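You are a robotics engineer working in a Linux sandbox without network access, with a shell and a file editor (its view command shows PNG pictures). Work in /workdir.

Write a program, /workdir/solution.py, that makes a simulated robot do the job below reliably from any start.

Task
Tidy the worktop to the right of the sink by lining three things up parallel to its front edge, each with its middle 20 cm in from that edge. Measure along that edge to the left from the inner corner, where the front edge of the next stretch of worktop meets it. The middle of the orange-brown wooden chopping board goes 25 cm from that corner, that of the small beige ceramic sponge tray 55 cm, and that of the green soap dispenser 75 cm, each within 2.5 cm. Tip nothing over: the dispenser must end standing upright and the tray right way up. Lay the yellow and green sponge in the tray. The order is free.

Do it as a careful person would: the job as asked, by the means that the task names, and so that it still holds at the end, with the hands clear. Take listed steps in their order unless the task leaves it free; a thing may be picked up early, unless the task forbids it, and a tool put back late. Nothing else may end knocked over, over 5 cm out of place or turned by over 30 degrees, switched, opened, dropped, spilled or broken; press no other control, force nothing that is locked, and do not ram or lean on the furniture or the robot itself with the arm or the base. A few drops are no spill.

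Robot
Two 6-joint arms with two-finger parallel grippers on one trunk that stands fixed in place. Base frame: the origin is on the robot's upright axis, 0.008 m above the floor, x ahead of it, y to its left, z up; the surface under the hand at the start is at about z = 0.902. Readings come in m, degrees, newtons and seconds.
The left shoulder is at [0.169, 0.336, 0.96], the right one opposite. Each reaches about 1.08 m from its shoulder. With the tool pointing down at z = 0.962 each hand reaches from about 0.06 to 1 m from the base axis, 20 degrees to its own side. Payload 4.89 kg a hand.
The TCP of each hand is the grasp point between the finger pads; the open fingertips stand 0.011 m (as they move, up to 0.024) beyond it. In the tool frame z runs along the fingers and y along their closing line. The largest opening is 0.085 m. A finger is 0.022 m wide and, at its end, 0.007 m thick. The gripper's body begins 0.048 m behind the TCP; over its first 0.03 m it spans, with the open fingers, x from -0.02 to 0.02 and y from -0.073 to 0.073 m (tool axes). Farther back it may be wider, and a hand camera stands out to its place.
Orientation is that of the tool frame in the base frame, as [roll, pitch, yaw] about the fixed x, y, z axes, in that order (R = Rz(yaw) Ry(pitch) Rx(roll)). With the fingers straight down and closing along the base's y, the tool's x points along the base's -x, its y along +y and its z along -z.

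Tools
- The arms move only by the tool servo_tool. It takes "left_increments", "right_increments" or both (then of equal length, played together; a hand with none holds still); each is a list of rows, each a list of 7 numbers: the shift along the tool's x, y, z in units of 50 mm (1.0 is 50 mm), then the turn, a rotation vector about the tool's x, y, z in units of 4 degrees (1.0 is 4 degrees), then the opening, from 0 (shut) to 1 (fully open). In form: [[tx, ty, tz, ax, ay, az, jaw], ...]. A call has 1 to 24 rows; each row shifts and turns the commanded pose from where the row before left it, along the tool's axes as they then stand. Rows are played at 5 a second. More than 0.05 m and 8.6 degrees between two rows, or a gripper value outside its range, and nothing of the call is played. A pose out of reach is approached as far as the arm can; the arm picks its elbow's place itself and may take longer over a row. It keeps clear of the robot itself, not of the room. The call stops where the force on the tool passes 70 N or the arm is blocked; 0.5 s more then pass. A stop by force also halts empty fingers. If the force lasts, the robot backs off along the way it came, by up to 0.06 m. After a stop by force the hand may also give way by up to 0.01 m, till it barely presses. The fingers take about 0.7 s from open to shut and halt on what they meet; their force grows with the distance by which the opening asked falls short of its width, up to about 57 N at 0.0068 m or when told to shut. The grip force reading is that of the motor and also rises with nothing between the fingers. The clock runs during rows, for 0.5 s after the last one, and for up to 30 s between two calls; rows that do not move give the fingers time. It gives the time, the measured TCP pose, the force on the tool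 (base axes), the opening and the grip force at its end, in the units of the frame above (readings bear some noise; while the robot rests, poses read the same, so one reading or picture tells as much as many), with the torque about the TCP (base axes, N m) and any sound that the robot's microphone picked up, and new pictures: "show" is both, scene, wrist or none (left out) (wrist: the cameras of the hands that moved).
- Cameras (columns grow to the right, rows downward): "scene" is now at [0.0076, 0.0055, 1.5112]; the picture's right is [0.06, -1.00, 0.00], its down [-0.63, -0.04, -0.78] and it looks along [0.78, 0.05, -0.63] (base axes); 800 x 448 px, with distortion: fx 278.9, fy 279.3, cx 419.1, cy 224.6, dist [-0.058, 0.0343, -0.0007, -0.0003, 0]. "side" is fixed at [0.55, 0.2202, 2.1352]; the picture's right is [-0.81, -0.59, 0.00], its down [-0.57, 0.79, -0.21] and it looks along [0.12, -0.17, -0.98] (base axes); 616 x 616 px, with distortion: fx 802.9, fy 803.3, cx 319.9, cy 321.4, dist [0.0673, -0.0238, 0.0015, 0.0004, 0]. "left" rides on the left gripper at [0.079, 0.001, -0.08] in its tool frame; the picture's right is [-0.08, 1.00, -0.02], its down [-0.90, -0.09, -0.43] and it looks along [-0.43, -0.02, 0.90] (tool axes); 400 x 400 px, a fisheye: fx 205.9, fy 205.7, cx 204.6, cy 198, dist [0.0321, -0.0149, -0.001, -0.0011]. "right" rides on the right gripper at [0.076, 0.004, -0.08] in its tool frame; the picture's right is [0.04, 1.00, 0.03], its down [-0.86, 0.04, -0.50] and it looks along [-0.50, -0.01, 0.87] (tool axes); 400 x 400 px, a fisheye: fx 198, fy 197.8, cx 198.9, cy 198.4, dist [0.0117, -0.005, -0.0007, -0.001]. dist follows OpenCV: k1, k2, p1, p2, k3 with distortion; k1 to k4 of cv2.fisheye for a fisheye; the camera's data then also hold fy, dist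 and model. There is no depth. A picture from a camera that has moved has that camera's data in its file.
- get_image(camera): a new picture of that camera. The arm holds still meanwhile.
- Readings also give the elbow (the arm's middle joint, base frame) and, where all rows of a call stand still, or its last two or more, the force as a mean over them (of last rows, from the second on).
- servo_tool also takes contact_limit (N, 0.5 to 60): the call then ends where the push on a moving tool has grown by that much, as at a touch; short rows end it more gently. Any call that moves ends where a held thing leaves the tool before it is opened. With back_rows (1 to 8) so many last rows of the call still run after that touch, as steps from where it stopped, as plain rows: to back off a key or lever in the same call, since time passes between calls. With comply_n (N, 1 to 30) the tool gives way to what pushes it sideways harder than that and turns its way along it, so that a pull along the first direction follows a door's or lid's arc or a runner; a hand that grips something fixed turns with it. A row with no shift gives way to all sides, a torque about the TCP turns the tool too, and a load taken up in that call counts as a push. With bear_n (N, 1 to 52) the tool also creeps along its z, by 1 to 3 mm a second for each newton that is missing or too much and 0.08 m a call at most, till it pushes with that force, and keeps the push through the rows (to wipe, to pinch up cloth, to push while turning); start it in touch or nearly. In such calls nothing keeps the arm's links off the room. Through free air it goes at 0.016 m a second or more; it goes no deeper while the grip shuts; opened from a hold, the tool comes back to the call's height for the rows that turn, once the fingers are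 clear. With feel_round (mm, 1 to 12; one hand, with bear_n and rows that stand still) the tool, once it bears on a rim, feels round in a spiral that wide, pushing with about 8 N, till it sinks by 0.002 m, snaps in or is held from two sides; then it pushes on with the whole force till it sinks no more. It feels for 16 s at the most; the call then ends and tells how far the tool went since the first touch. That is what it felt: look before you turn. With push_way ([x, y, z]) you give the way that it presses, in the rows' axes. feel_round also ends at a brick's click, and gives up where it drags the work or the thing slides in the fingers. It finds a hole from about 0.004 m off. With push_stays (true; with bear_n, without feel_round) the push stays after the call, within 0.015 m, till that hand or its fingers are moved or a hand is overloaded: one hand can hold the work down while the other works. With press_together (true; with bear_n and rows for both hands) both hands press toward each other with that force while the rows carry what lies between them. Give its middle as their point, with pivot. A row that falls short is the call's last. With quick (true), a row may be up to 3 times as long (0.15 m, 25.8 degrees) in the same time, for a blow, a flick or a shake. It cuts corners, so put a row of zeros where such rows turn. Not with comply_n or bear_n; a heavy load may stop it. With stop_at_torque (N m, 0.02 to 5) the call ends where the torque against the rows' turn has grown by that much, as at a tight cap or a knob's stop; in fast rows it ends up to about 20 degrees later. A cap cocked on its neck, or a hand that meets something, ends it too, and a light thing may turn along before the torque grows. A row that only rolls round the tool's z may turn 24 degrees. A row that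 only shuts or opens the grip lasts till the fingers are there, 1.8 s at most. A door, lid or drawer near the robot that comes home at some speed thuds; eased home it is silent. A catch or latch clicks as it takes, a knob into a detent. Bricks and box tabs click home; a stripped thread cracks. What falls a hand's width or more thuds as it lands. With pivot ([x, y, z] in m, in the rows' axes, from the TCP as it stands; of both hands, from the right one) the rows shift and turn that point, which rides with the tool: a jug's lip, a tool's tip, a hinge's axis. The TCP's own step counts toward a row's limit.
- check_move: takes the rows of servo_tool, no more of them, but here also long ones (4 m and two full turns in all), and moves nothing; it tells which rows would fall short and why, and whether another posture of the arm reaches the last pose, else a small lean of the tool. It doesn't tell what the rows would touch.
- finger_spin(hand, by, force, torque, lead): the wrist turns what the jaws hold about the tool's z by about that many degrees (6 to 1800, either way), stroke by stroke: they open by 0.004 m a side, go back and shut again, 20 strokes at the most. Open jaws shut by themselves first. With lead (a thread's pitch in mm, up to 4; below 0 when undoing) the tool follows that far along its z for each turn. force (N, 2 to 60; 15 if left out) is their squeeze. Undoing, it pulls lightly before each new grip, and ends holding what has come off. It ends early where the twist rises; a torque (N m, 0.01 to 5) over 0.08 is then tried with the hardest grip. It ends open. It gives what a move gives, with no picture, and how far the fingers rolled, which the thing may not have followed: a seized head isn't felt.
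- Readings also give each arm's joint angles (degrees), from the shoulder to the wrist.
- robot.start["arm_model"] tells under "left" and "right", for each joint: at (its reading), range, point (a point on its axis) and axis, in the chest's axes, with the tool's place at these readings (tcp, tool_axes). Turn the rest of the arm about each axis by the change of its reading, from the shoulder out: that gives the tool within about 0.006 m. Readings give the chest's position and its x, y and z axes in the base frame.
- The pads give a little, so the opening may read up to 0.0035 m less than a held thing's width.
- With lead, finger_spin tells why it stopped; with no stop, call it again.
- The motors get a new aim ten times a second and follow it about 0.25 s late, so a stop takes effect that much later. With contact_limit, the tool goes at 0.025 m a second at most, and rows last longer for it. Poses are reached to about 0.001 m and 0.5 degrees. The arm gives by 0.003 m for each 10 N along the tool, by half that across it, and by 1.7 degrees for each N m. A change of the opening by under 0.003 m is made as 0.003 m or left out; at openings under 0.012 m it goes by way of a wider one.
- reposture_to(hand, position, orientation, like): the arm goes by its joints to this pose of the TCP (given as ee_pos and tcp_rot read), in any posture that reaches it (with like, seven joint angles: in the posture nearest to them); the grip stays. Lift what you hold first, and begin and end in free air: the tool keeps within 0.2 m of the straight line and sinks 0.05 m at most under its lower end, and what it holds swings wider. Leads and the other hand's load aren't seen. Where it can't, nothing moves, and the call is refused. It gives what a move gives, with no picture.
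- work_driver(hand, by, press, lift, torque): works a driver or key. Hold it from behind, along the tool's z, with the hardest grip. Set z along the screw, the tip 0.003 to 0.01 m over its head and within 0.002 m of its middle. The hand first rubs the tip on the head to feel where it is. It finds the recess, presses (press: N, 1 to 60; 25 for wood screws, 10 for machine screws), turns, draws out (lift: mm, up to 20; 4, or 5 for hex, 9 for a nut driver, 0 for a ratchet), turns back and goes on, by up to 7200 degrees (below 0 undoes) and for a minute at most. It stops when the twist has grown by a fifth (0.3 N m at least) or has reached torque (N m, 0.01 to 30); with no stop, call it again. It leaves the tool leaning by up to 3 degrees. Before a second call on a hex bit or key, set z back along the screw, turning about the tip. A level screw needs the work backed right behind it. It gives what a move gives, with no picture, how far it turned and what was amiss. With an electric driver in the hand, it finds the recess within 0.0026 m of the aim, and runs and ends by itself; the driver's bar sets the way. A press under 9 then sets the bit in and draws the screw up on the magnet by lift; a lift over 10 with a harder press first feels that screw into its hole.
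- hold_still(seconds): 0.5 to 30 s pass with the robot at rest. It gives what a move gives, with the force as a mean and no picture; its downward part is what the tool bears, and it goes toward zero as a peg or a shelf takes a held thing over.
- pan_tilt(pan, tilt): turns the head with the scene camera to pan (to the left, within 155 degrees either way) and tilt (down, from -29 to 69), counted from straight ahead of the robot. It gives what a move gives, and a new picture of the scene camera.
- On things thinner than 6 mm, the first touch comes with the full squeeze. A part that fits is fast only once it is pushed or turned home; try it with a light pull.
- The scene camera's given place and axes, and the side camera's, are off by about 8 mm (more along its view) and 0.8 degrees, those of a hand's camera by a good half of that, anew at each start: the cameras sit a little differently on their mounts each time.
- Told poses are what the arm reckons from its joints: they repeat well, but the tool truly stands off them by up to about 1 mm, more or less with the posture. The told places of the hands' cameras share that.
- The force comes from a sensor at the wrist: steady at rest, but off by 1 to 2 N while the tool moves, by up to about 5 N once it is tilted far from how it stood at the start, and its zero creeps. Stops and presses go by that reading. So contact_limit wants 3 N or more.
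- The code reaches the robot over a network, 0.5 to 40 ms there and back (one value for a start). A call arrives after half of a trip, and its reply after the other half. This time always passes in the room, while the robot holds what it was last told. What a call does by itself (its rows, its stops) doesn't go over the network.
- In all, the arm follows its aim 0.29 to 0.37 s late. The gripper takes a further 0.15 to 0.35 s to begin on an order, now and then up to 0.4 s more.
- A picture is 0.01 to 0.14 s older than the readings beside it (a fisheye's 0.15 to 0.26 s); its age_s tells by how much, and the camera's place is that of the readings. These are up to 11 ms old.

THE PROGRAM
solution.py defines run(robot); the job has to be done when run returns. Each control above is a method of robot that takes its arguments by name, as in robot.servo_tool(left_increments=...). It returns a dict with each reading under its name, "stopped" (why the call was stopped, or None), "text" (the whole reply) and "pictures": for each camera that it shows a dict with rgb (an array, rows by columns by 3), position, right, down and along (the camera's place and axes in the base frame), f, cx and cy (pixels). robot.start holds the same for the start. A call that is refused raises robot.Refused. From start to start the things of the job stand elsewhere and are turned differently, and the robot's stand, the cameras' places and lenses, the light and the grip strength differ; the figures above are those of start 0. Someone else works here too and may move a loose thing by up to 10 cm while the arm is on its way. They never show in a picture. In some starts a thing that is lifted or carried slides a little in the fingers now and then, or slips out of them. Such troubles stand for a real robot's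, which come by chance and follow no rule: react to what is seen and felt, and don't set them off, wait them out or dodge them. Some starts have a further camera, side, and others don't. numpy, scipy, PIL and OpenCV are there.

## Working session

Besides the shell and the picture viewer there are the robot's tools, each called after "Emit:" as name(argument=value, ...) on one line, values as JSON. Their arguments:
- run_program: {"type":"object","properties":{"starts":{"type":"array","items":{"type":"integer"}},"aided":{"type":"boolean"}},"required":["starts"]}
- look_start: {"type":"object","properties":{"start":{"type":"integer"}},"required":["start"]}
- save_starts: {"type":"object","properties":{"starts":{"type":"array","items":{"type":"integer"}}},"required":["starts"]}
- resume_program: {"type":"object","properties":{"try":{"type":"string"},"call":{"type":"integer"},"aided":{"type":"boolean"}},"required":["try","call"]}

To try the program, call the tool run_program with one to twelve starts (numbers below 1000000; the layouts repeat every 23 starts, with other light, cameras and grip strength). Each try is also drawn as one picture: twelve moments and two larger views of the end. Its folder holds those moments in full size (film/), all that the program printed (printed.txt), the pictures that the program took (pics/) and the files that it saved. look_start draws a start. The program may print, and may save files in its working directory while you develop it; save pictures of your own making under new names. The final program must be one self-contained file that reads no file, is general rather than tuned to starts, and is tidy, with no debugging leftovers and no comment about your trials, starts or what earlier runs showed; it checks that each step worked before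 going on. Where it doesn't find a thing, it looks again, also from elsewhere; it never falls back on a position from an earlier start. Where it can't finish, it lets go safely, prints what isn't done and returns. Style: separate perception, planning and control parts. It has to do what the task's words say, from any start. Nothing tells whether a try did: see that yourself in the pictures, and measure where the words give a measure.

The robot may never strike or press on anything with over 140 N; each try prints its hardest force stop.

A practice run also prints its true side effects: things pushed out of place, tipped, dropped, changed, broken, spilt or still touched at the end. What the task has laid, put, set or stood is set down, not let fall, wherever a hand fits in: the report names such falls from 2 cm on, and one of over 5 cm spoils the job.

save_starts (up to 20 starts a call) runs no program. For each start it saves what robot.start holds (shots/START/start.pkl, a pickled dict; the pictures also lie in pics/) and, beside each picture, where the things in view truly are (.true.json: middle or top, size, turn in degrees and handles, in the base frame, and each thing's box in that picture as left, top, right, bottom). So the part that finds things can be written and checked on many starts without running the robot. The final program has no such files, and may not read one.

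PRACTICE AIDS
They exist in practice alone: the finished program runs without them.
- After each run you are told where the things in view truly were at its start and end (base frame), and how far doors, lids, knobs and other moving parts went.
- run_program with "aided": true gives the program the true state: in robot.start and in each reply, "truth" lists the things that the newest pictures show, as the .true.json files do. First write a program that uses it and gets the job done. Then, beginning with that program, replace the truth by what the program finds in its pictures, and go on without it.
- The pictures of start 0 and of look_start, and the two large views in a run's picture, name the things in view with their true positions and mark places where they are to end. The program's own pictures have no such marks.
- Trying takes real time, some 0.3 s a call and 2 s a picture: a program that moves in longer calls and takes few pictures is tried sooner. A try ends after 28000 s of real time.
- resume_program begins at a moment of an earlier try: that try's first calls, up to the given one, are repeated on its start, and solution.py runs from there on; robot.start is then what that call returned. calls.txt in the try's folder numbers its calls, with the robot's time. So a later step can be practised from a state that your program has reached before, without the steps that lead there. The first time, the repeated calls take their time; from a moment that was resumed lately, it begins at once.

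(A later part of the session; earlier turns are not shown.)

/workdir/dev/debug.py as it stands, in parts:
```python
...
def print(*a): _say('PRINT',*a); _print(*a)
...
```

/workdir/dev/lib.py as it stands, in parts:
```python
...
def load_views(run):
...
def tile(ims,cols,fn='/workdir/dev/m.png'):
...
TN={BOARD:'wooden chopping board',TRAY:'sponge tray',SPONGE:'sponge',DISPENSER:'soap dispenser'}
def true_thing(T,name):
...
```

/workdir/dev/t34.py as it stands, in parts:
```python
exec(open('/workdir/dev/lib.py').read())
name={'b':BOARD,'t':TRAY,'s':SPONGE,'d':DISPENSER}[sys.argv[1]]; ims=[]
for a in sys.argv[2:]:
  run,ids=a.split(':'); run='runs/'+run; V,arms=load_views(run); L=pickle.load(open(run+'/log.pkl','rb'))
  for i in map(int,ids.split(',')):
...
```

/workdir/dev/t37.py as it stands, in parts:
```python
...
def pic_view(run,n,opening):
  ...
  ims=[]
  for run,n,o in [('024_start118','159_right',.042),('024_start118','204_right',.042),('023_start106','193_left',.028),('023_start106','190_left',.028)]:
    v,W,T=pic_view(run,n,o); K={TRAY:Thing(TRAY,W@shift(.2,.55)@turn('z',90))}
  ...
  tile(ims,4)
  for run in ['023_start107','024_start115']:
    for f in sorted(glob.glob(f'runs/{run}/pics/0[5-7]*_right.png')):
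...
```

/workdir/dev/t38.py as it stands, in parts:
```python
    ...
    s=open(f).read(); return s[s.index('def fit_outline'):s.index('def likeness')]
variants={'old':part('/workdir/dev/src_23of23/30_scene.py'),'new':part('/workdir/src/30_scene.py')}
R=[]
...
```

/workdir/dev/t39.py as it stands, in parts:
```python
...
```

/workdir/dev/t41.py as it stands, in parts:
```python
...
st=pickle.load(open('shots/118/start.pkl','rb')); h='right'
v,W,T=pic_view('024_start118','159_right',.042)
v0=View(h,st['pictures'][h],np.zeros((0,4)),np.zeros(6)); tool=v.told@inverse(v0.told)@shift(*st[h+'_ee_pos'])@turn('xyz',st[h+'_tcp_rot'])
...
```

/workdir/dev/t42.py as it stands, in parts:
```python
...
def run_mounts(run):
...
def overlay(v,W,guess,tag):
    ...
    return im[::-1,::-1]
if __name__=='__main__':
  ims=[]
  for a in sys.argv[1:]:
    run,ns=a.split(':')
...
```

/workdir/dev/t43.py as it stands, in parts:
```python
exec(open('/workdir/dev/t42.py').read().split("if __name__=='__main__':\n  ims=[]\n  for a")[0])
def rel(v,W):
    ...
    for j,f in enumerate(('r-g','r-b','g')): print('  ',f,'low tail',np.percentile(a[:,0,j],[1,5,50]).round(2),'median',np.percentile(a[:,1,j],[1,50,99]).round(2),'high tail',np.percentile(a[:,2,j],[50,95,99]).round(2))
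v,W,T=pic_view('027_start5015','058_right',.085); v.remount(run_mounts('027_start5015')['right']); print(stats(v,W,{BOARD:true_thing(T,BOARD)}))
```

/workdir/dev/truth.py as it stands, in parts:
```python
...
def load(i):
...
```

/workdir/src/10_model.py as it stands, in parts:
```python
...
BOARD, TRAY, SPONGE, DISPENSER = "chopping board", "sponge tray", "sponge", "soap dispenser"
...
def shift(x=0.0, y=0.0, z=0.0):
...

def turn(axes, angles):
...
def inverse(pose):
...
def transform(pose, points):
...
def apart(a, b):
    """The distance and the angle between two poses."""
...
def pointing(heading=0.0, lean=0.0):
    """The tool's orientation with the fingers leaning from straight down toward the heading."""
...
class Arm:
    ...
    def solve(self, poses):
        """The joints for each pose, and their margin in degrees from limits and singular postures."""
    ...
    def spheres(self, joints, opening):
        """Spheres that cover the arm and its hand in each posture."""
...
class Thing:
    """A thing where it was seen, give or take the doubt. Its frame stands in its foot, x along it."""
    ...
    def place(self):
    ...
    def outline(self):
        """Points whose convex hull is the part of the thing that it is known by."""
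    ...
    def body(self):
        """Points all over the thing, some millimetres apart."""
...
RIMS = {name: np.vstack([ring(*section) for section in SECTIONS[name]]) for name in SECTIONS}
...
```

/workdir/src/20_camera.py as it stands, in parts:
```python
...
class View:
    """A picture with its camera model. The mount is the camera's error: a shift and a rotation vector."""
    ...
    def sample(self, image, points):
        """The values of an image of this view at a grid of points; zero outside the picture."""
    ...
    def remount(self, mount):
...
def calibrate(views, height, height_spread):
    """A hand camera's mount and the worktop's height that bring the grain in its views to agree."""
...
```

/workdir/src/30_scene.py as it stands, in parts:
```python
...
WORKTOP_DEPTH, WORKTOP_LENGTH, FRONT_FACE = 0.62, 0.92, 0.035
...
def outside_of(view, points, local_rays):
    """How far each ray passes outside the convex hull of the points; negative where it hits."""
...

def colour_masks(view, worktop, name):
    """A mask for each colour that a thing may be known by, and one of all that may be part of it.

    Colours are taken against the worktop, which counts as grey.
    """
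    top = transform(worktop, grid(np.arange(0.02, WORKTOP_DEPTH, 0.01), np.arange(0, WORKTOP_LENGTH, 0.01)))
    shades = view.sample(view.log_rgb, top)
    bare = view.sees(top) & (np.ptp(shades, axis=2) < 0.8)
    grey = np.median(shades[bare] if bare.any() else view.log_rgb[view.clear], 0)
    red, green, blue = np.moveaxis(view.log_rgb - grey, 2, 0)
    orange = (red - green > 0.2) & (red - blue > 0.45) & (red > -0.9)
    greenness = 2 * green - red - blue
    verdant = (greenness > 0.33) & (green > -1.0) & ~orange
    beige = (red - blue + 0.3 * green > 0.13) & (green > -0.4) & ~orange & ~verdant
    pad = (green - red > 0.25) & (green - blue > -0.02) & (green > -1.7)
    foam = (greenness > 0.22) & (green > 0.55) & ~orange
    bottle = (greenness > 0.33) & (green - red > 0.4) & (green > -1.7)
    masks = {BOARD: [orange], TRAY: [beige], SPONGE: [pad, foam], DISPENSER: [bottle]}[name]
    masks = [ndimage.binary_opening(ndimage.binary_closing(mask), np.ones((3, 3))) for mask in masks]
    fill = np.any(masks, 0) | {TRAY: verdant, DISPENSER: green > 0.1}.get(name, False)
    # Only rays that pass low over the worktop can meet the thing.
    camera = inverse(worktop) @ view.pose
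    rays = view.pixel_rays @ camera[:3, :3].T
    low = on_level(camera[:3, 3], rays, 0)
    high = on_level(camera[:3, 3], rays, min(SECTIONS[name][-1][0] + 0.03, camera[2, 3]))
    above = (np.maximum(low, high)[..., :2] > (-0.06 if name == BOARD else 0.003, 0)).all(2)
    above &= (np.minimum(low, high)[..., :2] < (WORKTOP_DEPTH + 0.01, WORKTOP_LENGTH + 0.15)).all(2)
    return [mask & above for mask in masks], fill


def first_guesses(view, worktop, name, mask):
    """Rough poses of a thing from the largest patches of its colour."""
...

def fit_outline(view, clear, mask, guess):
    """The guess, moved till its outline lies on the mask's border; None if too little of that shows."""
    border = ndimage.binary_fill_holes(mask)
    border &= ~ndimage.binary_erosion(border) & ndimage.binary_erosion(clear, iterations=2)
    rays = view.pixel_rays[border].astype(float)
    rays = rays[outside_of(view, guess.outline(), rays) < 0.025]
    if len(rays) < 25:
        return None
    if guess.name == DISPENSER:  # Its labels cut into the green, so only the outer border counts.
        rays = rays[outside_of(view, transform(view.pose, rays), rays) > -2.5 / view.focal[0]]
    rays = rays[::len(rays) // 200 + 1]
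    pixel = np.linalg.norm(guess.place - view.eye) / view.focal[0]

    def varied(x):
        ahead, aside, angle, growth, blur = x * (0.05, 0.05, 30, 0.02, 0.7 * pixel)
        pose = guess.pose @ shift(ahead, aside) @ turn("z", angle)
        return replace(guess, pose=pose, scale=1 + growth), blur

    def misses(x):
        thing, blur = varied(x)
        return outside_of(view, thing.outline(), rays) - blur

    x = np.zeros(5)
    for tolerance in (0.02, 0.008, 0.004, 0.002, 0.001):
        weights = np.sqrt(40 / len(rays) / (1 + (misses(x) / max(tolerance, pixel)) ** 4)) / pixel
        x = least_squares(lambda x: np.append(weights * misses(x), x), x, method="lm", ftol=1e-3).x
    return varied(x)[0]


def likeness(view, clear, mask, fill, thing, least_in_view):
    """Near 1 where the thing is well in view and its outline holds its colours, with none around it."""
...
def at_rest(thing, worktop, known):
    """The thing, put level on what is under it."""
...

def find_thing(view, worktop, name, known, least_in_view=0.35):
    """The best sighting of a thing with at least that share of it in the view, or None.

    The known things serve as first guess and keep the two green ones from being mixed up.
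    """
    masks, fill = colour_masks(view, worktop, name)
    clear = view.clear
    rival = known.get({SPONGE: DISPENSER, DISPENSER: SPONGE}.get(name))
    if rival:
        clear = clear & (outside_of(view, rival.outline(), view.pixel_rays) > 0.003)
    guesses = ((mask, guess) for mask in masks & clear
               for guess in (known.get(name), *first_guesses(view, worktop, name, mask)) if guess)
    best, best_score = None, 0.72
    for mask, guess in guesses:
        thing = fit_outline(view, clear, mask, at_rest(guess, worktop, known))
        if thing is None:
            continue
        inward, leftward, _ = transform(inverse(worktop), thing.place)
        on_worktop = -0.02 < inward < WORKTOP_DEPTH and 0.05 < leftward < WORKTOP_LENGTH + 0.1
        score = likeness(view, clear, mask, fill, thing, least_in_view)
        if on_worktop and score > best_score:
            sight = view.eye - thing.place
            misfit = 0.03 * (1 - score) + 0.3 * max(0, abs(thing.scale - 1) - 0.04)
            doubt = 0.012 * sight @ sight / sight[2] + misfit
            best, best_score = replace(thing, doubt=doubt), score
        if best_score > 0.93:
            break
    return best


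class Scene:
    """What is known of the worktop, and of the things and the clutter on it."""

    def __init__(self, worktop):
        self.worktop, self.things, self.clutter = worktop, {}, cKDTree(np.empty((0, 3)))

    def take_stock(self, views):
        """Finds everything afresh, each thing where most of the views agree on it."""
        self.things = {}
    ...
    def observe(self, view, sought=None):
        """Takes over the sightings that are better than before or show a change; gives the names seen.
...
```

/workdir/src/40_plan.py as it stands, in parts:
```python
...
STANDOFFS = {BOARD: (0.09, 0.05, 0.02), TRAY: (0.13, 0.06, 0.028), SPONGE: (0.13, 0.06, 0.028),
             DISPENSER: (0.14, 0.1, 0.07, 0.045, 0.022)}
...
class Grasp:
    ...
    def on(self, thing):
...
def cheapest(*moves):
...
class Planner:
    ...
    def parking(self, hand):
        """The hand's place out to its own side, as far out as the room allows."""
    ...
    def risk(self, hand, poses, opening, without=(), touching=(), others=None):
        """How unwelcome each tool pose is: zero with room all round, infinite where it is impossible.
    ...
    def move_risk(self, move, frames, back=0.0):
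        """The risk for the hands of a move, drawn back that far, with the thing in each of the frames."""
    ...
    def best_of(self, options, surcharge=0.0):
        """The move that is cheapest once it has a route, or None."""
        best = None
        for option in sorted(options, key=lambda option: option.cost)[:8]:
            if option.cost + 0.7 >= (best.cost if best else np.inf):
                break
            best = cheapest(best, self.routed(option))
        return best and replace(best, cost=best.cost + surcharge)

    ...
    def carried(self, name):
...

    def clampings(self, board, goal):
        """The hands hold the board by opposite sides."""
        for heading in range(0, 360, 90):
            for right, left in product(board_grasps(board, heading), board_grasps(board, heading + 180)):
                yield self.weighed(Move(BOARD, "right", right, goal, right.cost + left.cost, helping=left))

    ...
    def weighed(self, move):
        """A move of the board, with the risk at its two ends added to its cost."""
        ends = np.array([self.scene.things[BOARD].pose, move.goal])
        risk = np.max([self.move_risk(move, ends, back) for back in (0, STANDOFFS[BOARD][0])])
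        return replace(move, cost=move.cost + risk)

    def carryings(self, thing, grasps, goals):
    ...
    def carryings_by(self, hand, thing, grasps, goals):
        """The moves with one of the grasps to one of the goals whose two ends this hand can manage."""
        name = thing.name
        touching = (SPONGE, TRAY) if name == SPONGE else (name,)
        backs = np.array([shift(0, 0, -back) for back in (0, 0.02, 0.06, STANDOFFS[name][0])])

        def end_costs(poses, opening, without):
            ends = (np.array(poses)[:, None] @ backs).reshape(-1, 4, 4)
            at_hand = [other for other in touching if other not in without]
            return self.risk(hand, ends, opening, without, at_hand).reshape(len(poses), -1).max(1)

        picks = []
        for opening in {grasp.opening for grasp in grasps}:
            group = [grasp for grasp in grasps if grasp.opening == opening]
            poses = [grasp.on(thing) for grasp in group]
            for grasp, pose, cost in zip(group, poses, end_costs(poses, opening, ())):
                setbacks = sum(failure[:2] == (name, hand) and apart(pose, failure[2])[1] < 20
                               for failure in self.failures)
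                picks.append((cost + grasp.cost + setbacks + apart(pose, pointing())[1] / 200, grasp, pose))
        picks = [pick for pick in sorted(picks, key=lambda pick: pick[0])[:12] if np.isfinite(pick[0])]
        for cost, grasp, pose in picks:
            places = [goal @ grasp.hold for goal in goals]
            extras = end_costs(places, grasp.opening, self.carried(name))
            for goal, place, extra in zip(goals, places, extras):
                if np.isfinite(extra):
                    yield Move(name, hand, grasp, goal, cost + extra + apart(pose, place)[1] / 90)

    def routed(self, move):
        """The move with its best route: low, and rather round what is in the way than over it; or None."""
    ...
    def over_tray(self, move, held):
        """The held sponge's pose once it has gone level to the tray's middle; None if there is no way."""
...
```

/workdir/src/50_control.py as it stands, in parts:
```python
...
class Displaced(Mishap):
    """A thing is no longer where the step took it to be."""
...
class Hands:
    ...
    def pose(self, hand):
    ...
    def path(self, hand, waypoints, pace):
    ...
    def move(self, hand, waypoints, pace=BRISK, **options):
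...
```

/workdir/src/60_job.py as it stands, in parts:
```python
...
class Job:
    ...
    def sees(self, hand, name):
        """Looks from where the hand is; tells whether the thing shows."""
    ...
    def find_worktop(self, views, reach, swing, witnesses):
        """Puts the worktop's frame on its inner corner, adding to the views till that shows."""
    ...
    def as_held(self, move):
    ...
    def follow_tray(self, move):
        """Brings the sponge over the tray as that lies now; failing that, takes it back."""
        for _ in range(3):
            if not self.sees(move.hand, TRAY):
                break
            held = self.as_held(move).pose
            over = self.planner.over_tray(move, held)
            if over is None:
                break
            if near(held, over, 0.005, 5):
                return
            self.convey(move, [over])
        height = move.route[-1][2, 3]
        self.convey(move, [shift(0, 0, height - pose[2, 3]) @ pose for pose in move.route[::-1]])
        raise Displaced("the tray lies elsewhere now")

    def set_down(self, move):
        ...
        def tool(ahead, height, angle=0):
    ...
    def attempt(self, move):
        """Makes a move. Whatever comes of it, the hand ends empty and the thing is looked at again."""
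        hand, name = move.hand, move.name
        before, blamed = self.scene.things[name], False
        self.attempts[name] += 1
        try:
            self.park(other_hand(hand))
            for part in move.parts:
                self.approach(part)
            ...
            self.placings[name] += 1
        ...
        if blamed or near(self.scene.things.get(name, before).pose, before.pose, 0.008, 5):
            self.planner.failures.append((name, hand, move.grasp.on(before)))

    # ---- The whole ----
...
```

View /workdir/dev/m.png

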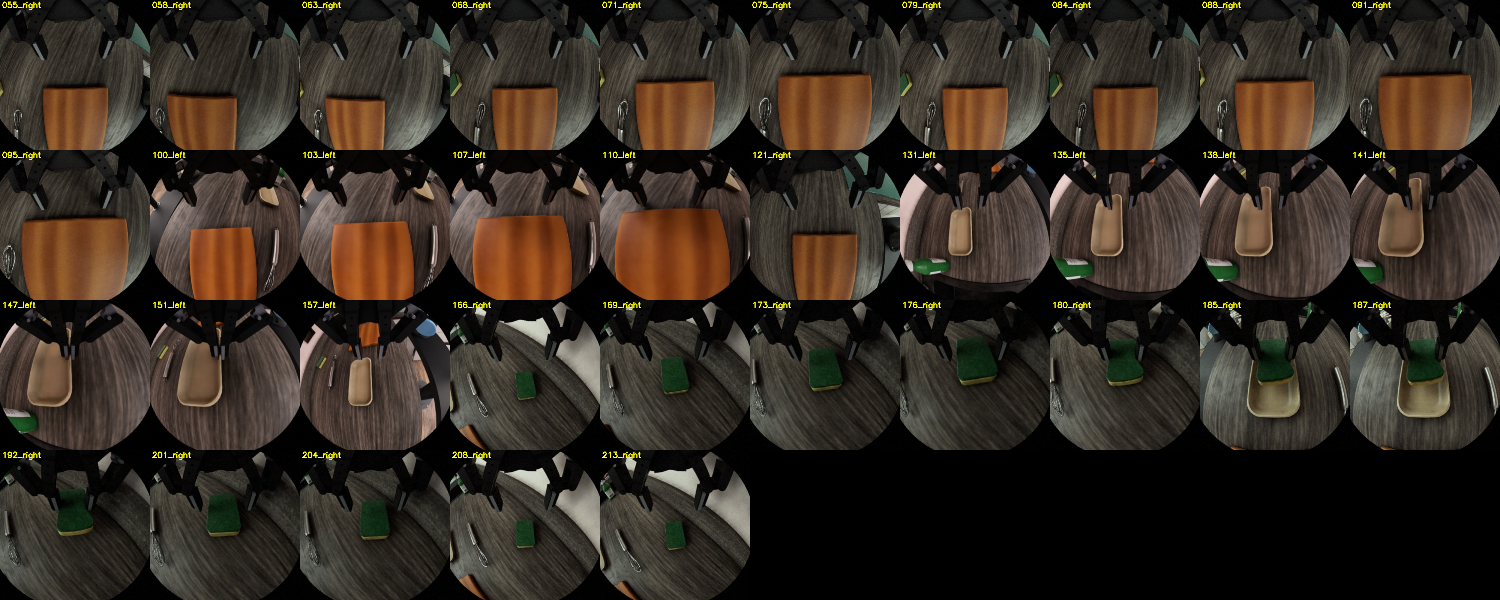

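```bash
cd /workdir && python - <<'E'
p='src/30_scene.py'; s=open(p).read()
def rep(a,b):
    global s
    assert s.count(a)==1,a
    s=s.replace(a,b)
rep("""    masks = {BOARD: [orange], TRAY: [beige],""","""    glare = (red - green > 0.15) & (red - blue > 0.15) & (red > 0.1)
    masks = {BOARD: [orange | glare], TRAY: [beige],""")
rep("{TRAY: verdant, DISPENSER","{TRAY: verdant | pad, DISPENSER")
rep('''def fit_outline(view, clear, mask, guess):
    """The guess, moved till its outline lies on the mask's border; None if too little of that shows."""
''','''def fit_outline(view, clear, mask, guess, reach=0.02):
    """The guess, moved onto the mask's border within about that reach; None if too little border shows."""
''')
rep("    for tolerance in (0.02, 0.008, 0.004, 0.002, 0.001):\n","    for tolerance in [step for step in (0.02, 0.008, 0.004, 0.002, 0.001) if step <= reach]:\n")
a=s.index('def find_thing'); b=s.index('class Scene')
s=s[:a]+'''def fits(view, worktop, clear, mask, name, known):
    """Fits of a thing to a mask: close to where it is known to be, then farther off, then anywhere."""
    if name in known:
        for reach in (0.004, 0.02):
            yield fit_outline(view, clear, mask, at_rest(known[name], worktop, known), reach)
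    for guess in first_guesses(view, worktop, name, mask):
        yield fit_outline(view, clear, mask, at_rest(guess, worktop, known))


def find_thing(view, worktop, name, known, least_in_view=0.35):
    """The best sighting of a thing with at least that share of it in the view, or None.

    The known things serve as first guess and keep the two green ones from being mixed up.
    """
    masks, fill = colour_masks(view, worktop, name)
    clear = view.clear
    rival = known.get({SPONGE: DISPENSER, DISPENSER: SPONGE}.get(name))
    if rival:
        clear = clear & (outside_of(view, rival.outline(), view.pixel_rays) > 0.003)
    candidates = ((mask, thing) for mask in masks & clear
                  for thing in fits(view, worktop, clear, mask, name, known) if thing)
    best, least_misfit = None, np.inf
    for mask, thing in candidates:
        inward, leftward, _ = transform(inverse(worktop), thing.place)
        on_worktop = -0.02 < inward < WORKTOP_DEPTH and 0.05 < leftward < WORKTOP_LENGTH + 0.1
        score = likeness(view, clear, mask, fill, thing, least_in_view)
        misfit = 0.03 * (1 - score) + 0.3 * max(0, abs(thing.scale - 1) - 0.04)
        if on_worktop and score > 0.72 and misfit < least_misfit:
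            sight = view.eye - thing.place
            best, least_misfit = replace(thing, doubt=0.012 * sight @ sight / sight[2] + misfit), misfit
        if least_misfit < 0.002:
            break
    return best


'''+s[b:]
open(p,'w').write(s)
E
cat > dev/var.py <<'E'
def part(f):
    s=open(f).read(); return s[s.index('def colour_masks'):s.index('class Scene')]
variants={'old':part('/workdir/dev/src_23of23/30_scene.py'),'new':part('/workdir/src/30_scene.py')}
E
cat > dev/t44.py <<'E'
exec(open('/workdir/dev/t42.py').read().split("if __name__=='__main__':\n  ims=[]\n  for a")[0]); exec(open('dev/var.py').read())
variants['occ']=variants['new'].replace("DISPENSER: SPONGE}","DISPENSER: SPONGE, TRAY: SPONGE}").replace("rival.outline()","transform(rival.pose, RIMS[rival.name])")
cases=[('027_start5015','058_right',.085,BOARD,None),('027_start5015','055_right',.085,BOARD,None),('023_start107','065_right',.085,BOARD,None),('027_start5001','075_right',.085,BOARD,'068_right'),
 ('024_start118','159_right',.042,TRAY,(.511,-.118,-96,.04)),('024_start118','204_right',.042,TRAY,(.511,-.118,-96,.04)),('027_start5001','187_right',.042,TRAY,(.508,-.067,-94,.04)),('023_start106','193_left',.028,TRAY,'187_left')]
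ims=[]
for run,n,o,name,at in cases:
    v,W,T=pic_view(run,n,o); M=run_mounts(run)[v.camera]; v.remount(M); K={}
    if at is None: tr=true_thing(T,name)
    elif isinstance(at,str): u=pic_view(run,at,o)[0]; u.remount(M); tr=find_thing(u,W,name,{})
    else: tr=Thing(name,shift(*at[:2],W[2,3])@turn('z',at[2])); K[SPONGE]=Thing(SPONGE,shift(0,0,at[3])@tr.pose)
    out=[]
    for k,s in variants.items():
        exec(s); rng=np.random.default_rng(0); r=[]
        for j in range(12):
            v.remount(M+rng.normal(0,1,6)*([.0007]*3+[.002]*3)); K[name]=replace(tr,pose=shift(*rng.normal(0,.002,2))@tr.pose@turn('z',rng.normal(0,.7)))
            t=find_thing(v,W,name,K); r.append(np.nan if t is None else 1000*np.linalg.norm((t.place-tr.place)[:2]))
        out.append('%s miss %d max %.0f'%(k,np.isnan(r).sum(),np.nanmax(r+[0])))
    print(run,n,*out,sep=' | ')
    if name==TRAY: exec(variants['new']); v.remount(M); ims.append(overlay(v,W,tr,'    '))
tile(ims,4)
E
timeout 570 python dev/t44.py
```

```text
027_start5015 | 058_right | old miss 12 max 0 | new miss 0 max 5 | occ miss 0 max 5
027_start5015 | 055_right | old miss 1 max 6 | new miss 0 max 5 | occ miss 0 max 5
023_start107 | 065_right | old miss 0 max 13 | new miss 0 max 5 | occ miss 0 max 5
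027_start5001 | 075_right | old miss 3 max 57 | new miss 0 max 2 | occ miss 0 max 2
024_start118 | 159_right | old miss 1 max 7 | new miss 0 max 3 | occ miss 12 max 0
     fill 0.97 mask 0.52 around 0.00 inview 0.80 scale 0.99 score 0.94 off [-0.  2.]
024_start118 | 204_right | old miss 1 max 4 | new miss 0 max 4 | occ miss 0 max 4
     fill 0.92 mask 0.68 around 0.07 inview 0.92 scale 0.94 score 0.84 off [ 0. -3.]
027_start5001 | 187_right | old miss 0 max 3 | new miss 0 max 3 | occ miss 12 max 0
     fill 0.95 mask 0.55 around 0.00 inview 0.81 scale 0.98 score 0.92 off [-1.  0.]
023_start106 | 193_left | old miss 7 max 3 | new miss 0 max 3 | occ miss 0 max 3
     fill 0.91 mask 0.43 around 0.31 inview 0.94 scale 0.89 score 0.00 off [-1. 14.]
```

View /workdir/dev/m.png

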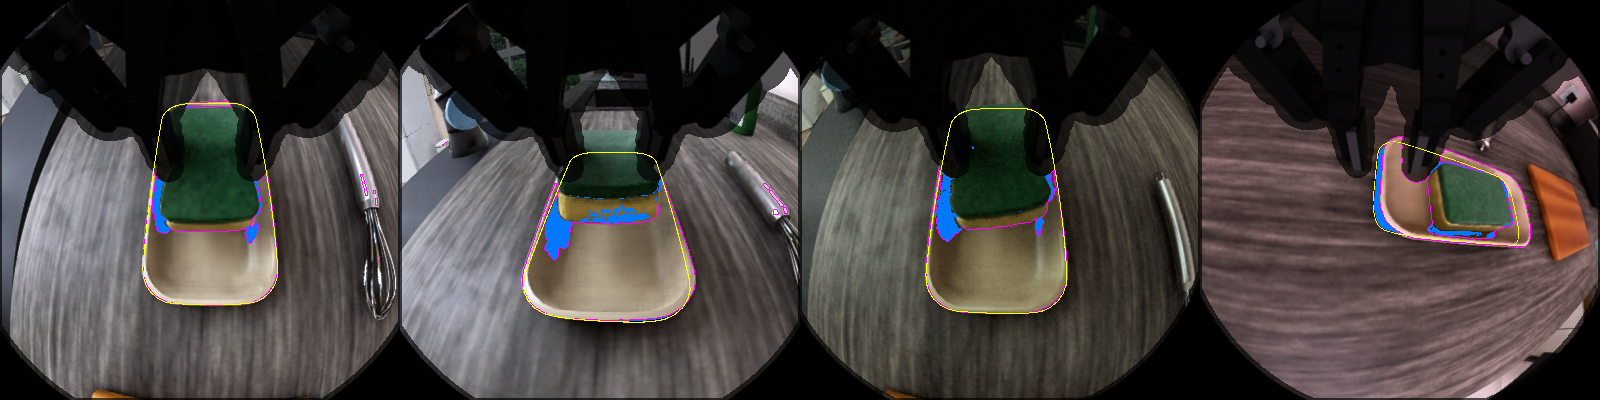

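```bash
cd /workdir && cat > dev/t45.py <<'E'
exec(open('/workdir/dev/t12.py').read().split("if __name__")[0])
exec(open('/workdir/dev/t42.py').read().split("if __name__=='__main__':\n  ims=[]\n  for a")[0]); exec(open('dev/var.py').read())
for run,trayview,sp,last in (('027_start5001','157_left',(166,169,173,176),'187_right'),('024_start118','128_left',(136,140,143,146),'159_right')):
    exec(variants['old']); st=pickle.load(open('shots/%s/start.pkl'%run.split('start')[1],'rb'))
    names=[os.path.basename(f)[:-4] for f in sorted(glob.glob(f'runs/{run}/pics/*.png'))][4:]
    class R: start=st
    job=Job(R); V=[pic_view(run,n,.085)[0] for n in names[:9]]
    job.find_worktop(V[:3],.22,14,1); [v.remount(job.hands.mounts['right']) for v in V[3:5]]; job.find_worktop(V[:5],.03,2,2); job.calibrate('left',V[5:],.0005); job.scene.take_stock(V); sc=job.scene
    print(run,'z err',sc.worktop[2,3]-pic_view(run,last,0)[1][2,3])
    def view(n,o): v=pic_view(run,n,o)[0]; v.remount(job.hands.mounts[v.camera]); return v
    for n in names[9:]:
        if int(n[:3])<int(trayview[:3])-30 and n.endswith('right'): sc.observe(view(n,.085),BOARD)
    sc.observe(view(trayview,.028),TRAY)
    for n in sp: sc.observe(view('%d_right'%n,.072),SPONGE)
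    sc.things[SPONGE]=Thing(SPONGE,shift(0,0,.04)@sc.things[TRAY].pose); K=dict(sc.things)
    show=lambda:{n[-4:]:(transform(inverse(sc.worktop),t.place)[:2].round(3).tolist(),round(float(t.scale),2)) for n,t in sc.things.items()}
    print(show()); v=view(last,.0416)
    v0=View('right',st['pictures']['right'],np.zeros((0,4)),np.zeros(6)); tool=v.told@inverse(v0.told)@shift(*st['right_ee_pos'])@turn('xyz',st['right_tcp_rot'])
    for k in variants:
        exec(variants[k]); sc.things=dict(K); print(k,sc.observe(v,TRAY),show(),job.planner.risk('right',tool[None],.072,(SPONGE,TRAY))); overlay(v,sc.worktop,K[TRAY],'   wide fit')
E
timeout 570 python dev/t45.py
```

```text
027_start5001 z err 0.0005613190393571887
{'oard': ([0.201, 0.248], 0.99), 'tray': ([0.202, 0.549], 1.0), 'nser': ([0.413, 0.887], 1.0), 'onge': ([0.202, 0.549], 1.0)}
old {'sponge tray'} {'oard': ([0.201, 0.248], 0.99), 'tray': ([0.202, 0.549], 1.0), 'nser': ([0.413, 0.887], 1.0), 'onge': ([0.202, 0.549], 1.0)} [0.]
   wide fit fill 0.92 mask 0.55 around 0.06 inview 0.83 scale 0.96 score 0.84 off [-4. -3.]
new {'sponge tray'} {'oard': ([0.201, 0.248], 0.99), 'tray': ([0.2, 0.549], 0.99), 'nser': ([0.413, 0.887], 1.0), 'onge': ([0.202, 0.549], 1.0)} [0.]
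   wide fit fill 0.95 mask 0.55 around 0.06 inview 0.83 scale 0.96 score 0.86 off [-4. -3.]
024_start118 z err -0.0003824717298335223
{'oard': ([0.202, 0.249], 0.99), 'tray': ([0.202, 0.55], 0.99), 'nser': ([0.476, 0.809], 0.99), 'onge': ([0.202, 0.55], 1.0)}
old {'sponge tray'} {'oard': ([0.202, 0.249], 0.99), 'tray': ([0.202, 0.55], 0.99), 'nser': ([0.476, 0.809], 0.99), 'onge': ([0.202, 0.55], 1.0)} [0.]
   wide fit fill 0.96 mask 0.52 around 0.00 inview 0.78 scale 0.99 score 0.92 off [-0. -0.]
new {'sponge tray'} {'oard': ([0.202, 0.249], 0.99), 'tray': ([0.201, 0.551], 0.99), 'nser': ([0.476, 0.809], 0.99), 'onge': ([0.202, 0.55], 1.0)} [0.]
   wide fit fill 0.97 mask 0.52 around 0.00 inview 0.78 scale 0.99 score 0.94 off [-0. -0.]
```

```bash
cd /workdir && cat >> dev/t45.py <<'E'
    A=job.hands.arms; rng=np.random.default_rng(1)
    v.robot_spheres=np.vstack([A['right'].spheres(A['right'].solve(tool[None])[0],.0416)[0],A['left'].spheres(A['left'].solve(job.planner.parking('left')[None])[0],.028)[0]])
    for k in variants:
        exec(variants[k]); out=[]
        for j in range(40):
            v.remount(job.hands.mounts['right']+rng.normal(0,1,6)*([.001]*3+[.003]*3)); sc.things=dict(K); sc.things[TRAY]=replace(K[TRAY],pose=shift(*rng.normal(0,.002,2))@K[TRAY].pose)
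            seen=sc.observe(v,TRAY); out.append(''.join(sorted(n[-4] for n in seen)) or '-')
        print(k,*out)
E
timeout 570 python dev/t45.py | grep -v "{\|wide"
```

```text
027_start5001 z err 0.0005613190393571887
old t t t t t t t t t t t t t t t t t t t t t t t t t t t t t t t t t t t t t t t t
new t t t t t t t t t t t t t t t t t t t t t t t t t t t t t t t t t t t t t t t t
024_start118 z err -0.0003824717298335223
old t t t t t t t t t t - t t t t t - t t t t t t t t - t t - t t t t t t t t t t t
new t t t t t t t t t t t t t t t t t t t t t t t t t t t t t t t t t t t t t t t t
```

```bash
cd /workdir && python - <<'E'
def edit(p,pairs):
    s=open(p).read()
    for a,b in pairs:
        assert s.count(a)==1,a
        s=s.replace(a,b)
    open(p,'w').write(s)
edit('src/40_plan.py',[
('''    def clampings(self, board, goal):
''','''    def setbacks(self, name, hand, pose):
        """How often the hand has failed to move a thing with the tool turned much like this."""
        return sum(failure[:2] == (name, hand) and apart(pose, failure[2])[1] < 20
                   for failure in self.failures)

    def goal_is_taken(self, move):
        """Whether another thing lies where the move would put this one."""
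        there = Thing(move.name, move.goal).tree
        welcome = (SPONGE, TRAY) if move.name == SPONGE else self.carried(move.name)
        return any(there.count_neighbors(thing.tree, 0.007)
                   for name, thing in self.scene.things.items() if name not in welcome)

    def clampings(self, board, goal):
'''),
('''        """A move of the board, with the risk at its two ends added to its cost."""
        ends = np.array([self.scene.things[BOARD].pose, move.goal])
        risk = np.max([self.move_risk(move, ends, back) for back in (0, STANDOFFS[BOARD][0])])
        return replace(move, cost=move.cost + risk)
''','''        """A move of the board, with its setbacks and the risk at its two ends added to its cost."""
        board = self.scene.things[BOARD]
        ends = np.array([board.pose, move.goal])
        risk = np.max([self.move_risk(move, ends, back) for back in (0, STANDOFFS[BOARD][0])])
        setbacks = sum(self.setbacks(BOARD, part.hand, part.grasp.on(board)) for part in move.parts)
        return replace(move, cost=move.cost + risk + setbacks)
'''),
('''                setbacks = sum(failure[:2] == (name, hand) and apart(pose, failure[2])[1] < 20
                               for failure in self.failures)
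                picks.append((cost + grasp.cost + setbacks + apart(pose, pointing())[1] / 200, grasp, pose))
''','''                cost += grasp.cost + self.setbacks(name, hand, pose) + apart(pose, pointing())[1] / 200
                picks.append((cost, grasp, pose))
'''),
('''            best = cheapest(best, self.routed(option))
''','''            if not self.goal_is_taken(option):
                best = cheapest(best, self.routed(option))
''')])
edit('src/60_job.py',[
('''            self.planner.failures.append((name, hand, move.grasp.on(before)))
''','''            self.planner.failures += [(name, part.hand, part.grasp.on(before)) for part in move.parts]
'''),
('''            if not self.sees(move.hand, TRAY):
                break
            held = self.as_held(move).pose
            over = self.planner.over_tray(move, held)
''','''            seen, held = self.sees(move.hand, TRAY), self.as_held(move).pose
            over = self.planner.over_tray(move, held) if seen else None
'''),
('''        raise Displaced("the tray lies elsewhere now")
''','''        raise Displaced("there is no way to the tray's middle" if seen else "the tray doesn't show under it")
''')])
edit('dev/t38.py',[("R=[]\n","exec(open('dev/var.py').read()); R=[]\n")])
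E
(OMP_NUM_THREADS=1 timeout 550 python dev/t38.py /tmp/r1.pkl 022 021 015_start6 026 > /tmp/a.txt 2>&1 &) ; OMP_NUM_THREADS=1 timeout 550 python dev/t38.py /tmp/r2.pkl 020; cat /tmp/a.txt
```

```text
(no output)
```

```bash
cd /workdir && while pgrep -f "dev/t3[8].py" >/dev/null; do sleep 3; done; python dev/t39.py
```

```text
24 runs
('chopping board', False) old 288 miss 9 err med 2.5 p95 7.6 | ang p95 0.8 | scale p2 0.941 med 0.984 p98 0.999
('chopping board', False) new 288 miss 0 err med 1.8 p95 3.7 | ang p95 0.8 | scale p2 0.971 med 0.988 p98 0.999
('soap dispenser', False) old 278 miss 19 err med 3.8 p95 7.8 | ang p95 0.0 | scale p2 0.917 med 0.971 p98 1.027
('soap dispenser', False) new 278 miss 9 err med 3.7 p95 7.4 | ang p95 0.0 | scale p2 0.935 med 0.973 p98 1.025
('sponge', False) old 264 miss 2 err med 1.8 p95 5.8 | ang p95 1.4 | scale p2 0.986 med 1.005 p98 1.021
('sponge', False) new 264 miss 2 err med 1.8 p95 5.6 | ang p95 1.4 | scale p2 0.986 med 1.005 p98 1.021
('sponge tray', False) old 214 miss 10 err med 1.0 p95 16.8 | ang p95 2.9 | scale p2 0.951 med 0.990 p98 1.008
('sponge tray', False) new 214 miss 10 err med 0.9 p95 13.6 | ang p95 3.5 | scale p2 0.962 med 0.991 p98 1.011
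('sponge tray', True) old 141 miss 10 err med 1.1 p95 11.0 | ang p95 1.9 | scale p2 0.945 med 0.987 p98 0.997
('sponge tray', True) new 141 miss 4 err med 0.9 p95 12.1 | ang p95 1.5 | scale p2 0.965 med 0.988 p98 0.997
015_start64 33 soap dispenser False [nan nan nan nan] [ 4.02  0.    0.92 17.73]
015_start65 13 chopping board False [3.6  0.86 0.98 5.36] [7.27 0.68 0.96 5.11]
015_start65 37 sponge tray True [nan nan nan nan] [3.02 0.91 1.   8.19]
021_start48 30 soap dispenser False [nan nan nan nan] [9.21 0.   0.99 8.11]
021_start48 48 soap dispenser False [nan nan nan nan] [4.03 0.   1.   7.44]
021_start54 45 soap dispenser False [nan nan nan nan] [5.16 0.   0.96 7.14]
021_start67 15 chopping board False [nan nan nan nan] [1.92 0.14 1.   3.59]
022_start49 62 chopping board False [nan nan nan nan] [1.94 0.02 0.98 7.29]
022_start49 63 chopping board False [nan nan nan nan] [2.19 0.54 0.99 7.24]
022_start55 21 sponge tray False [ 9.76  2.85  0.94 14.34] [40.85 66.87  0.99  7.68]
022_start55 32 soap dispenser False [nan nan nan nan] [5.87 0.   0.97 8.08]
022_start62 69 soap dispenser False [nan nan nan nan] [ 5.61  0.    0.93 18.69]
022_start66 9 chopping board False [nan nan nan nan] [1.68 0.13 0.99 3.35]
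022_start66 65 soap dispenser False [nan nan nan nan] [ 6.6   0.    0.91 24.66]
020_start47 11 chopping board False [nan nan nan nan] [1.58 1.28 0.99 3.36]
020_start47 37 sponge tray True [nan nan nan nan] [0.4  0.35 0.99 8.19]
020_start48 33 soap dispenser False [nan nan nan nan] [3.53 0.   1.   7.46]
020_start48 51 chopping board False [nan nan nan nan] [2.79 0.47 0.99 6.39]
020_start48 52 chopping board False [nan nan nan nan] [3.51 0.53 1.   8.18]
020_start48 53 chopping board False [nan nan nan nan] [3.85 0.49 1.   6.93]
020_start51 43 sponge tray True [nan nan nan nan] [11.84  4.7   0.97 11.98]
020_start53 40 soap dispenser False [ 0.97  0.    0.95 11.95] [5.79 0.   1.   9.1 ]
020_start56 40 soap dispenser False [nan nan nan nan] [ 2.47  0.    0.94 12.04]
020_start57 11 chopping board False [3.98 0.07 0.98 8.76] [7.38 0.11 0.96 7.32]
020_start57 33 soap dispenser False [nan nan nan nan] [3.28 0.   0.97 6.9 ]
020_start57 48 chopping board False [3.68 2.25 0.97 9.6 ] [19.87  2.24  0.98  9.57]
020_start59 32 sponge tray True [nan nan nan nan] [0.35 0.26 0.99 3.89]
020_start59 42 sponge tray True [nan nan nan nan] [17.4   1.3   0.97 18.46]
020_start60 42 sponge tray True [nan nan nan nan] [25.95  7.22  0.98 20.23]
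020_start67 12 chopping board False [nan nan nan nan] [2.64 0.09 0.97 4.39]
```

```bash
cd /workdir && cat > dev/t46.py <<'E'
exec(open('/workdir/dev/lib.py').read()); exec(open('dev/var.py').read())
rng=np.random.default_rng(0); R=[]
for run in sys.argv[1:]:
    run='runs/'+run; V,arms=load_views(run); L=pickle.load(open(run+'/log.pkl','rb'))
    for i,(v,e) in enumerate(zip(V,L)):
      v.remount(e['mount']); W=e['worktop']; K={n:Thing(n,*t) for n,t in e['things'].items()}; tcp=np.array(e['st'][v.camera+'_ee_pos'])
      for name in K:
        if TN[name] not in v.T: continue
        tr=true_thing(v.T,name)
        if np.linalg.norm(tr.place-tcp)>0.2 or abs(tr.place[2]-W[2,3])>0.007 or v.sample(v.clear,tr.body()[None,::5]).mean()<.5: continue
        for d in (.008,.016,.03):
            a=rng.integers(4)*90; K2={**K,name:replace(tr,pose=tr.pose@turn('z',a)@shift(d)@turn('z',-a))}; row=[name,d]
            for k,s in variants.items():
                exec(s); t=find_thing(v,W,name,K2); row.append(np.nan if t is None else 1000*np.linalg.norm((t.place-tr.place)[:2]))
            R.append(row)
            if row[3]>max(7,row[2]+4): print(run[5:],i,name,d,a,np.round(row[2:],1))
a=np.array([r[2:] for r in R]); print(len(a),'miss',np.isnan(a).sum(0),'>7mm',(a>7).sum(0),'median',np.nanmedian(a,0))
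E
(OMP_NUM_THREADS=1 timeout 500 python dev/t46.py 020_start47 020_start51 020_start54 021_start67 > /tmp/a.txt 2>&1 &) ; OMP_NUM_THREADS=1 timeout 500 python dev/t46.py 020_start57 020_start59 020_start68 026_start118; sleep 30; cat /tmp/a.txt; python dev/t34.py t 022_start55:21; cp dev/m.png /tmp/1.png; python dev/t34.py b 020_start57:48,11; python -c "
import cv2,numpy as np
cv2.imwrite('dev/m.png',np.hstack([cv2.imread('/tmp/1.png')[:,:400],cv2.imread('dev/m.png')[:,:800]]))"
```

```text
384 miss [16  9] >7mm [6 3] median [1.4338 1.3756]
372 miss [9 6] >7mm [10  6] median [1.766 1.499]
21 fill 0.94 mask 0.94 around 0.00 inview 0.47 scale 0.94 score 0.86
48 fill 1.00 mask 1.00 around 0.00 inview 0.37 scale 0.98 score 0.90
11 fill 0.97 mask 0.97 around 0.05 inview 0.61 scale 0.96 score 0.86
```

View /workdir/dev/m.png

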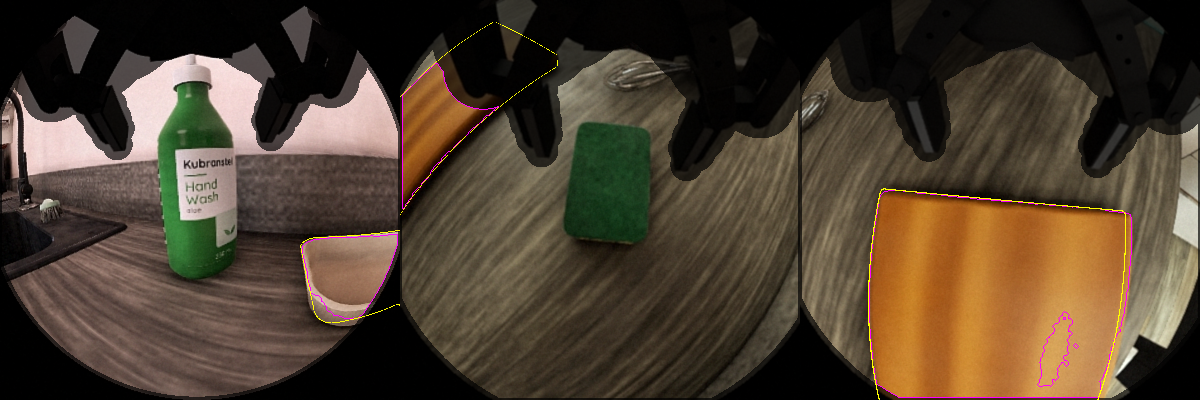

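```bash
cd /workdir && cat src/*.py > solution.py && python -c "import solution" && awk 'length>110' solution.py; (OMP_NUM_THREADS=1 timeout 540 python dev/t12.py 0.1 5 0 1 2 3 4 5 6 7 8 9 10 11 > /tmp/a.txt 2>&1 &) ; OMP_NUM_THREADS=1 timeout 540 python dev/t12.py 0.1 6 12 13 14 15 16 17 18 19 20 21 22 | cut -c1-150; sleep 25; cut -c1-150 /tmp/a.txt
```

```text
12 (3 0.00 0.15) | oard r c1.0(g0.3) L0 w33 2s | nser l c0.3(g0.0) L0 w33 16s | tray r c5.3(g0.0) L11 w33 16s | onge r c3.1(g0.0) L13 w33 9s
13 (3 0.25 0.15) | oard r c1.6(g0.3) L0 w43 3s | tray l c0.6(g0.0) L0 w33 1s | onge r c3.7(g0.1) L15 w43 8s | nser l c0.4(g0.0) L0 w33 1s
14 (3 0.00 0.15) | oard r c1.3(g0.3) L0 w33 3s | tray l c0.7(g0.0) L0 w33 1s | onge l c1.9(g0.0) L8 w33 3s | nser r c0.3(g0.0) L0 w33 1s
15 nser r c4.9(g0.0) L10 w33 16s | oard* r c6.2(g0.0) L0 w13 9s | (3 0.00 0.15) | oard r c4.0(g0.3) L0 w43 9s | tray l c0.9(g0.0) L0 w34 1s | onge r c
16 (3 0.00 0.15) | oard r c1.0(g0.3) L0 w33 2s | tray l c0.5(g0.0) L0 w33 1s | onge l c1.9(g0.1) L6 w33 1s | nser l c0.4(g0.0) L0 w33 1s
17 (3 0.00 0.15) | oard r c1.0(g0.3) L0 w33 2s | tray l c0.6(g0.0) L0 w33 1s | onge r c1.9(g0.5) L6 w43 1s | nser l c0.3(g0.0) L0 w33 1s
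18 (3 0.00 0.15) | oard r c1.0(g0.3) L0 w33 2s | tray l c0.5(g0.0) L0 w33 1s | nser r c0.3(g0.0) L0 w33 2s | onge l c3.7(g0.3) L7 w33 19s
19 (3 0.00 0.15) | oard r c1.8(g0.0) L0 w33 2s | tray l c0.6(g0.0) L0 w33 0s | onge r c4.0(g0.6) L7 w33 4s | nser r c0.3(g0.0) L0 w33 1s
20 (3 0.00 0.15) | oard r c1.0(g0.3) L0 w33 3s | tray l c1.0(g0.0) L0 w33 1s | onge r c1.9(g0.1) L7 w33 1s | nser r c0.3(g0.0) L0 w33 1s
21 (3 0.00 0.15) | oard r c1.8(g0.0) L0 w33 2s | tray l c0.6(g0.0) L0 w33 1s | onge r c2.0(g0.1) L8 w33 3s | nser r c0.3(g0.0) L0 w33 1s
22 (3 0.25 0.15) | oard r c1.2(g0.3) L0 w33 3s | tray l c1.1(g0.0) L0 w33 1s | onge r c3.1(g0.0) L14 w43 6s | nser r c0.4(g0.0) L0 w33 1s
0 (3 0.00 0.15) | oard r c1.0(g0.3) L0 w33 3s | tray l c0.5(g0.0) L0 w33 1s | nser l c0.3(g0.0) L0 w33 2s | onge r c2.9(g0.6) L6 w33 1s
1 (3 0.00 0.15) | oard r c1.0(g0.3) L0 w33 3s | tray l c0.5(g0.0) L0 w33 1s | onge r c2.4(g0.6) L6 w33 1s | nser l c0.3(g0.0) L0 w33 1s
2 (3 0.00 0.15) | oard r c1.0(g0.3) L0 w33 3s | tray l c0.6(g0.0) L0 w33 1s | nser r c0.3(g0.0) L0 w33 13s | onge* r c5.0(g1.3) L0 w33 6s | onge r c2.
3 (3 0.00 0.15) | oard r c1.3(g0.3) L0 w33 2s | tray l c0.4(g0.0) L0 w33 1s | onge r c3.5(g0.0) L13 w33 7s | nser l c0.3(g0.0) L0 w33 1s
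4 (3 0.00 0.15) | oard r c1.0(g0.3) L0 w33 3s | tray l c0.4(g0.0) L0 w33 1s | onge r c3.9(g0.0) L16 w33 8s | nser r c0.3(g0.0) L0 w33 1s
5 (3 0.25 0.15) | oard r c2.0(g0.0) L0 w33 2s | tray l c0.6(g0.0) L0 w33 1s | onge r c2.5(g0.1) L7 w33 5s | nser l c0.3(g0.0) L0 w33 1s
6 (3 0.25 0.15) | oard r c2.0(g0.0) L0 w33 3s | tray l c0.5(g0.0) L0 w33 1s | onge l c2.5(g0.1) L8 w33 5s | nser l c0.3(g0.0) L0 w33 1s
7 (3 0.00 0.15) | oard r c1.0(g0.3) L0 w33 3s | tray l c0.5(g0.0) L0 w33 1s | onge r c3.8(g0.1) L16 w43 9s | nser r c0.3(g0.0) L0 w33 1s
8 (3 0.55 0.15) | oard r c1.5(g0.3) L0 w33 2s | tray l c0.6(g0.0) L0 w33 1s | onge r c3.6(g0.0) L11 w33 8s | nser r c0.3(g0.0) L0 w33 1s
9 (3 0.00 0.15) | oard r c1.0(g0.3) L0 w33 2s | nser r c0.3(g0.0) L0 w33 21s | tray r c6.2(g0.0) L12 w33 27s | onge r c2.5(g0.5) L7 w33 2s
```

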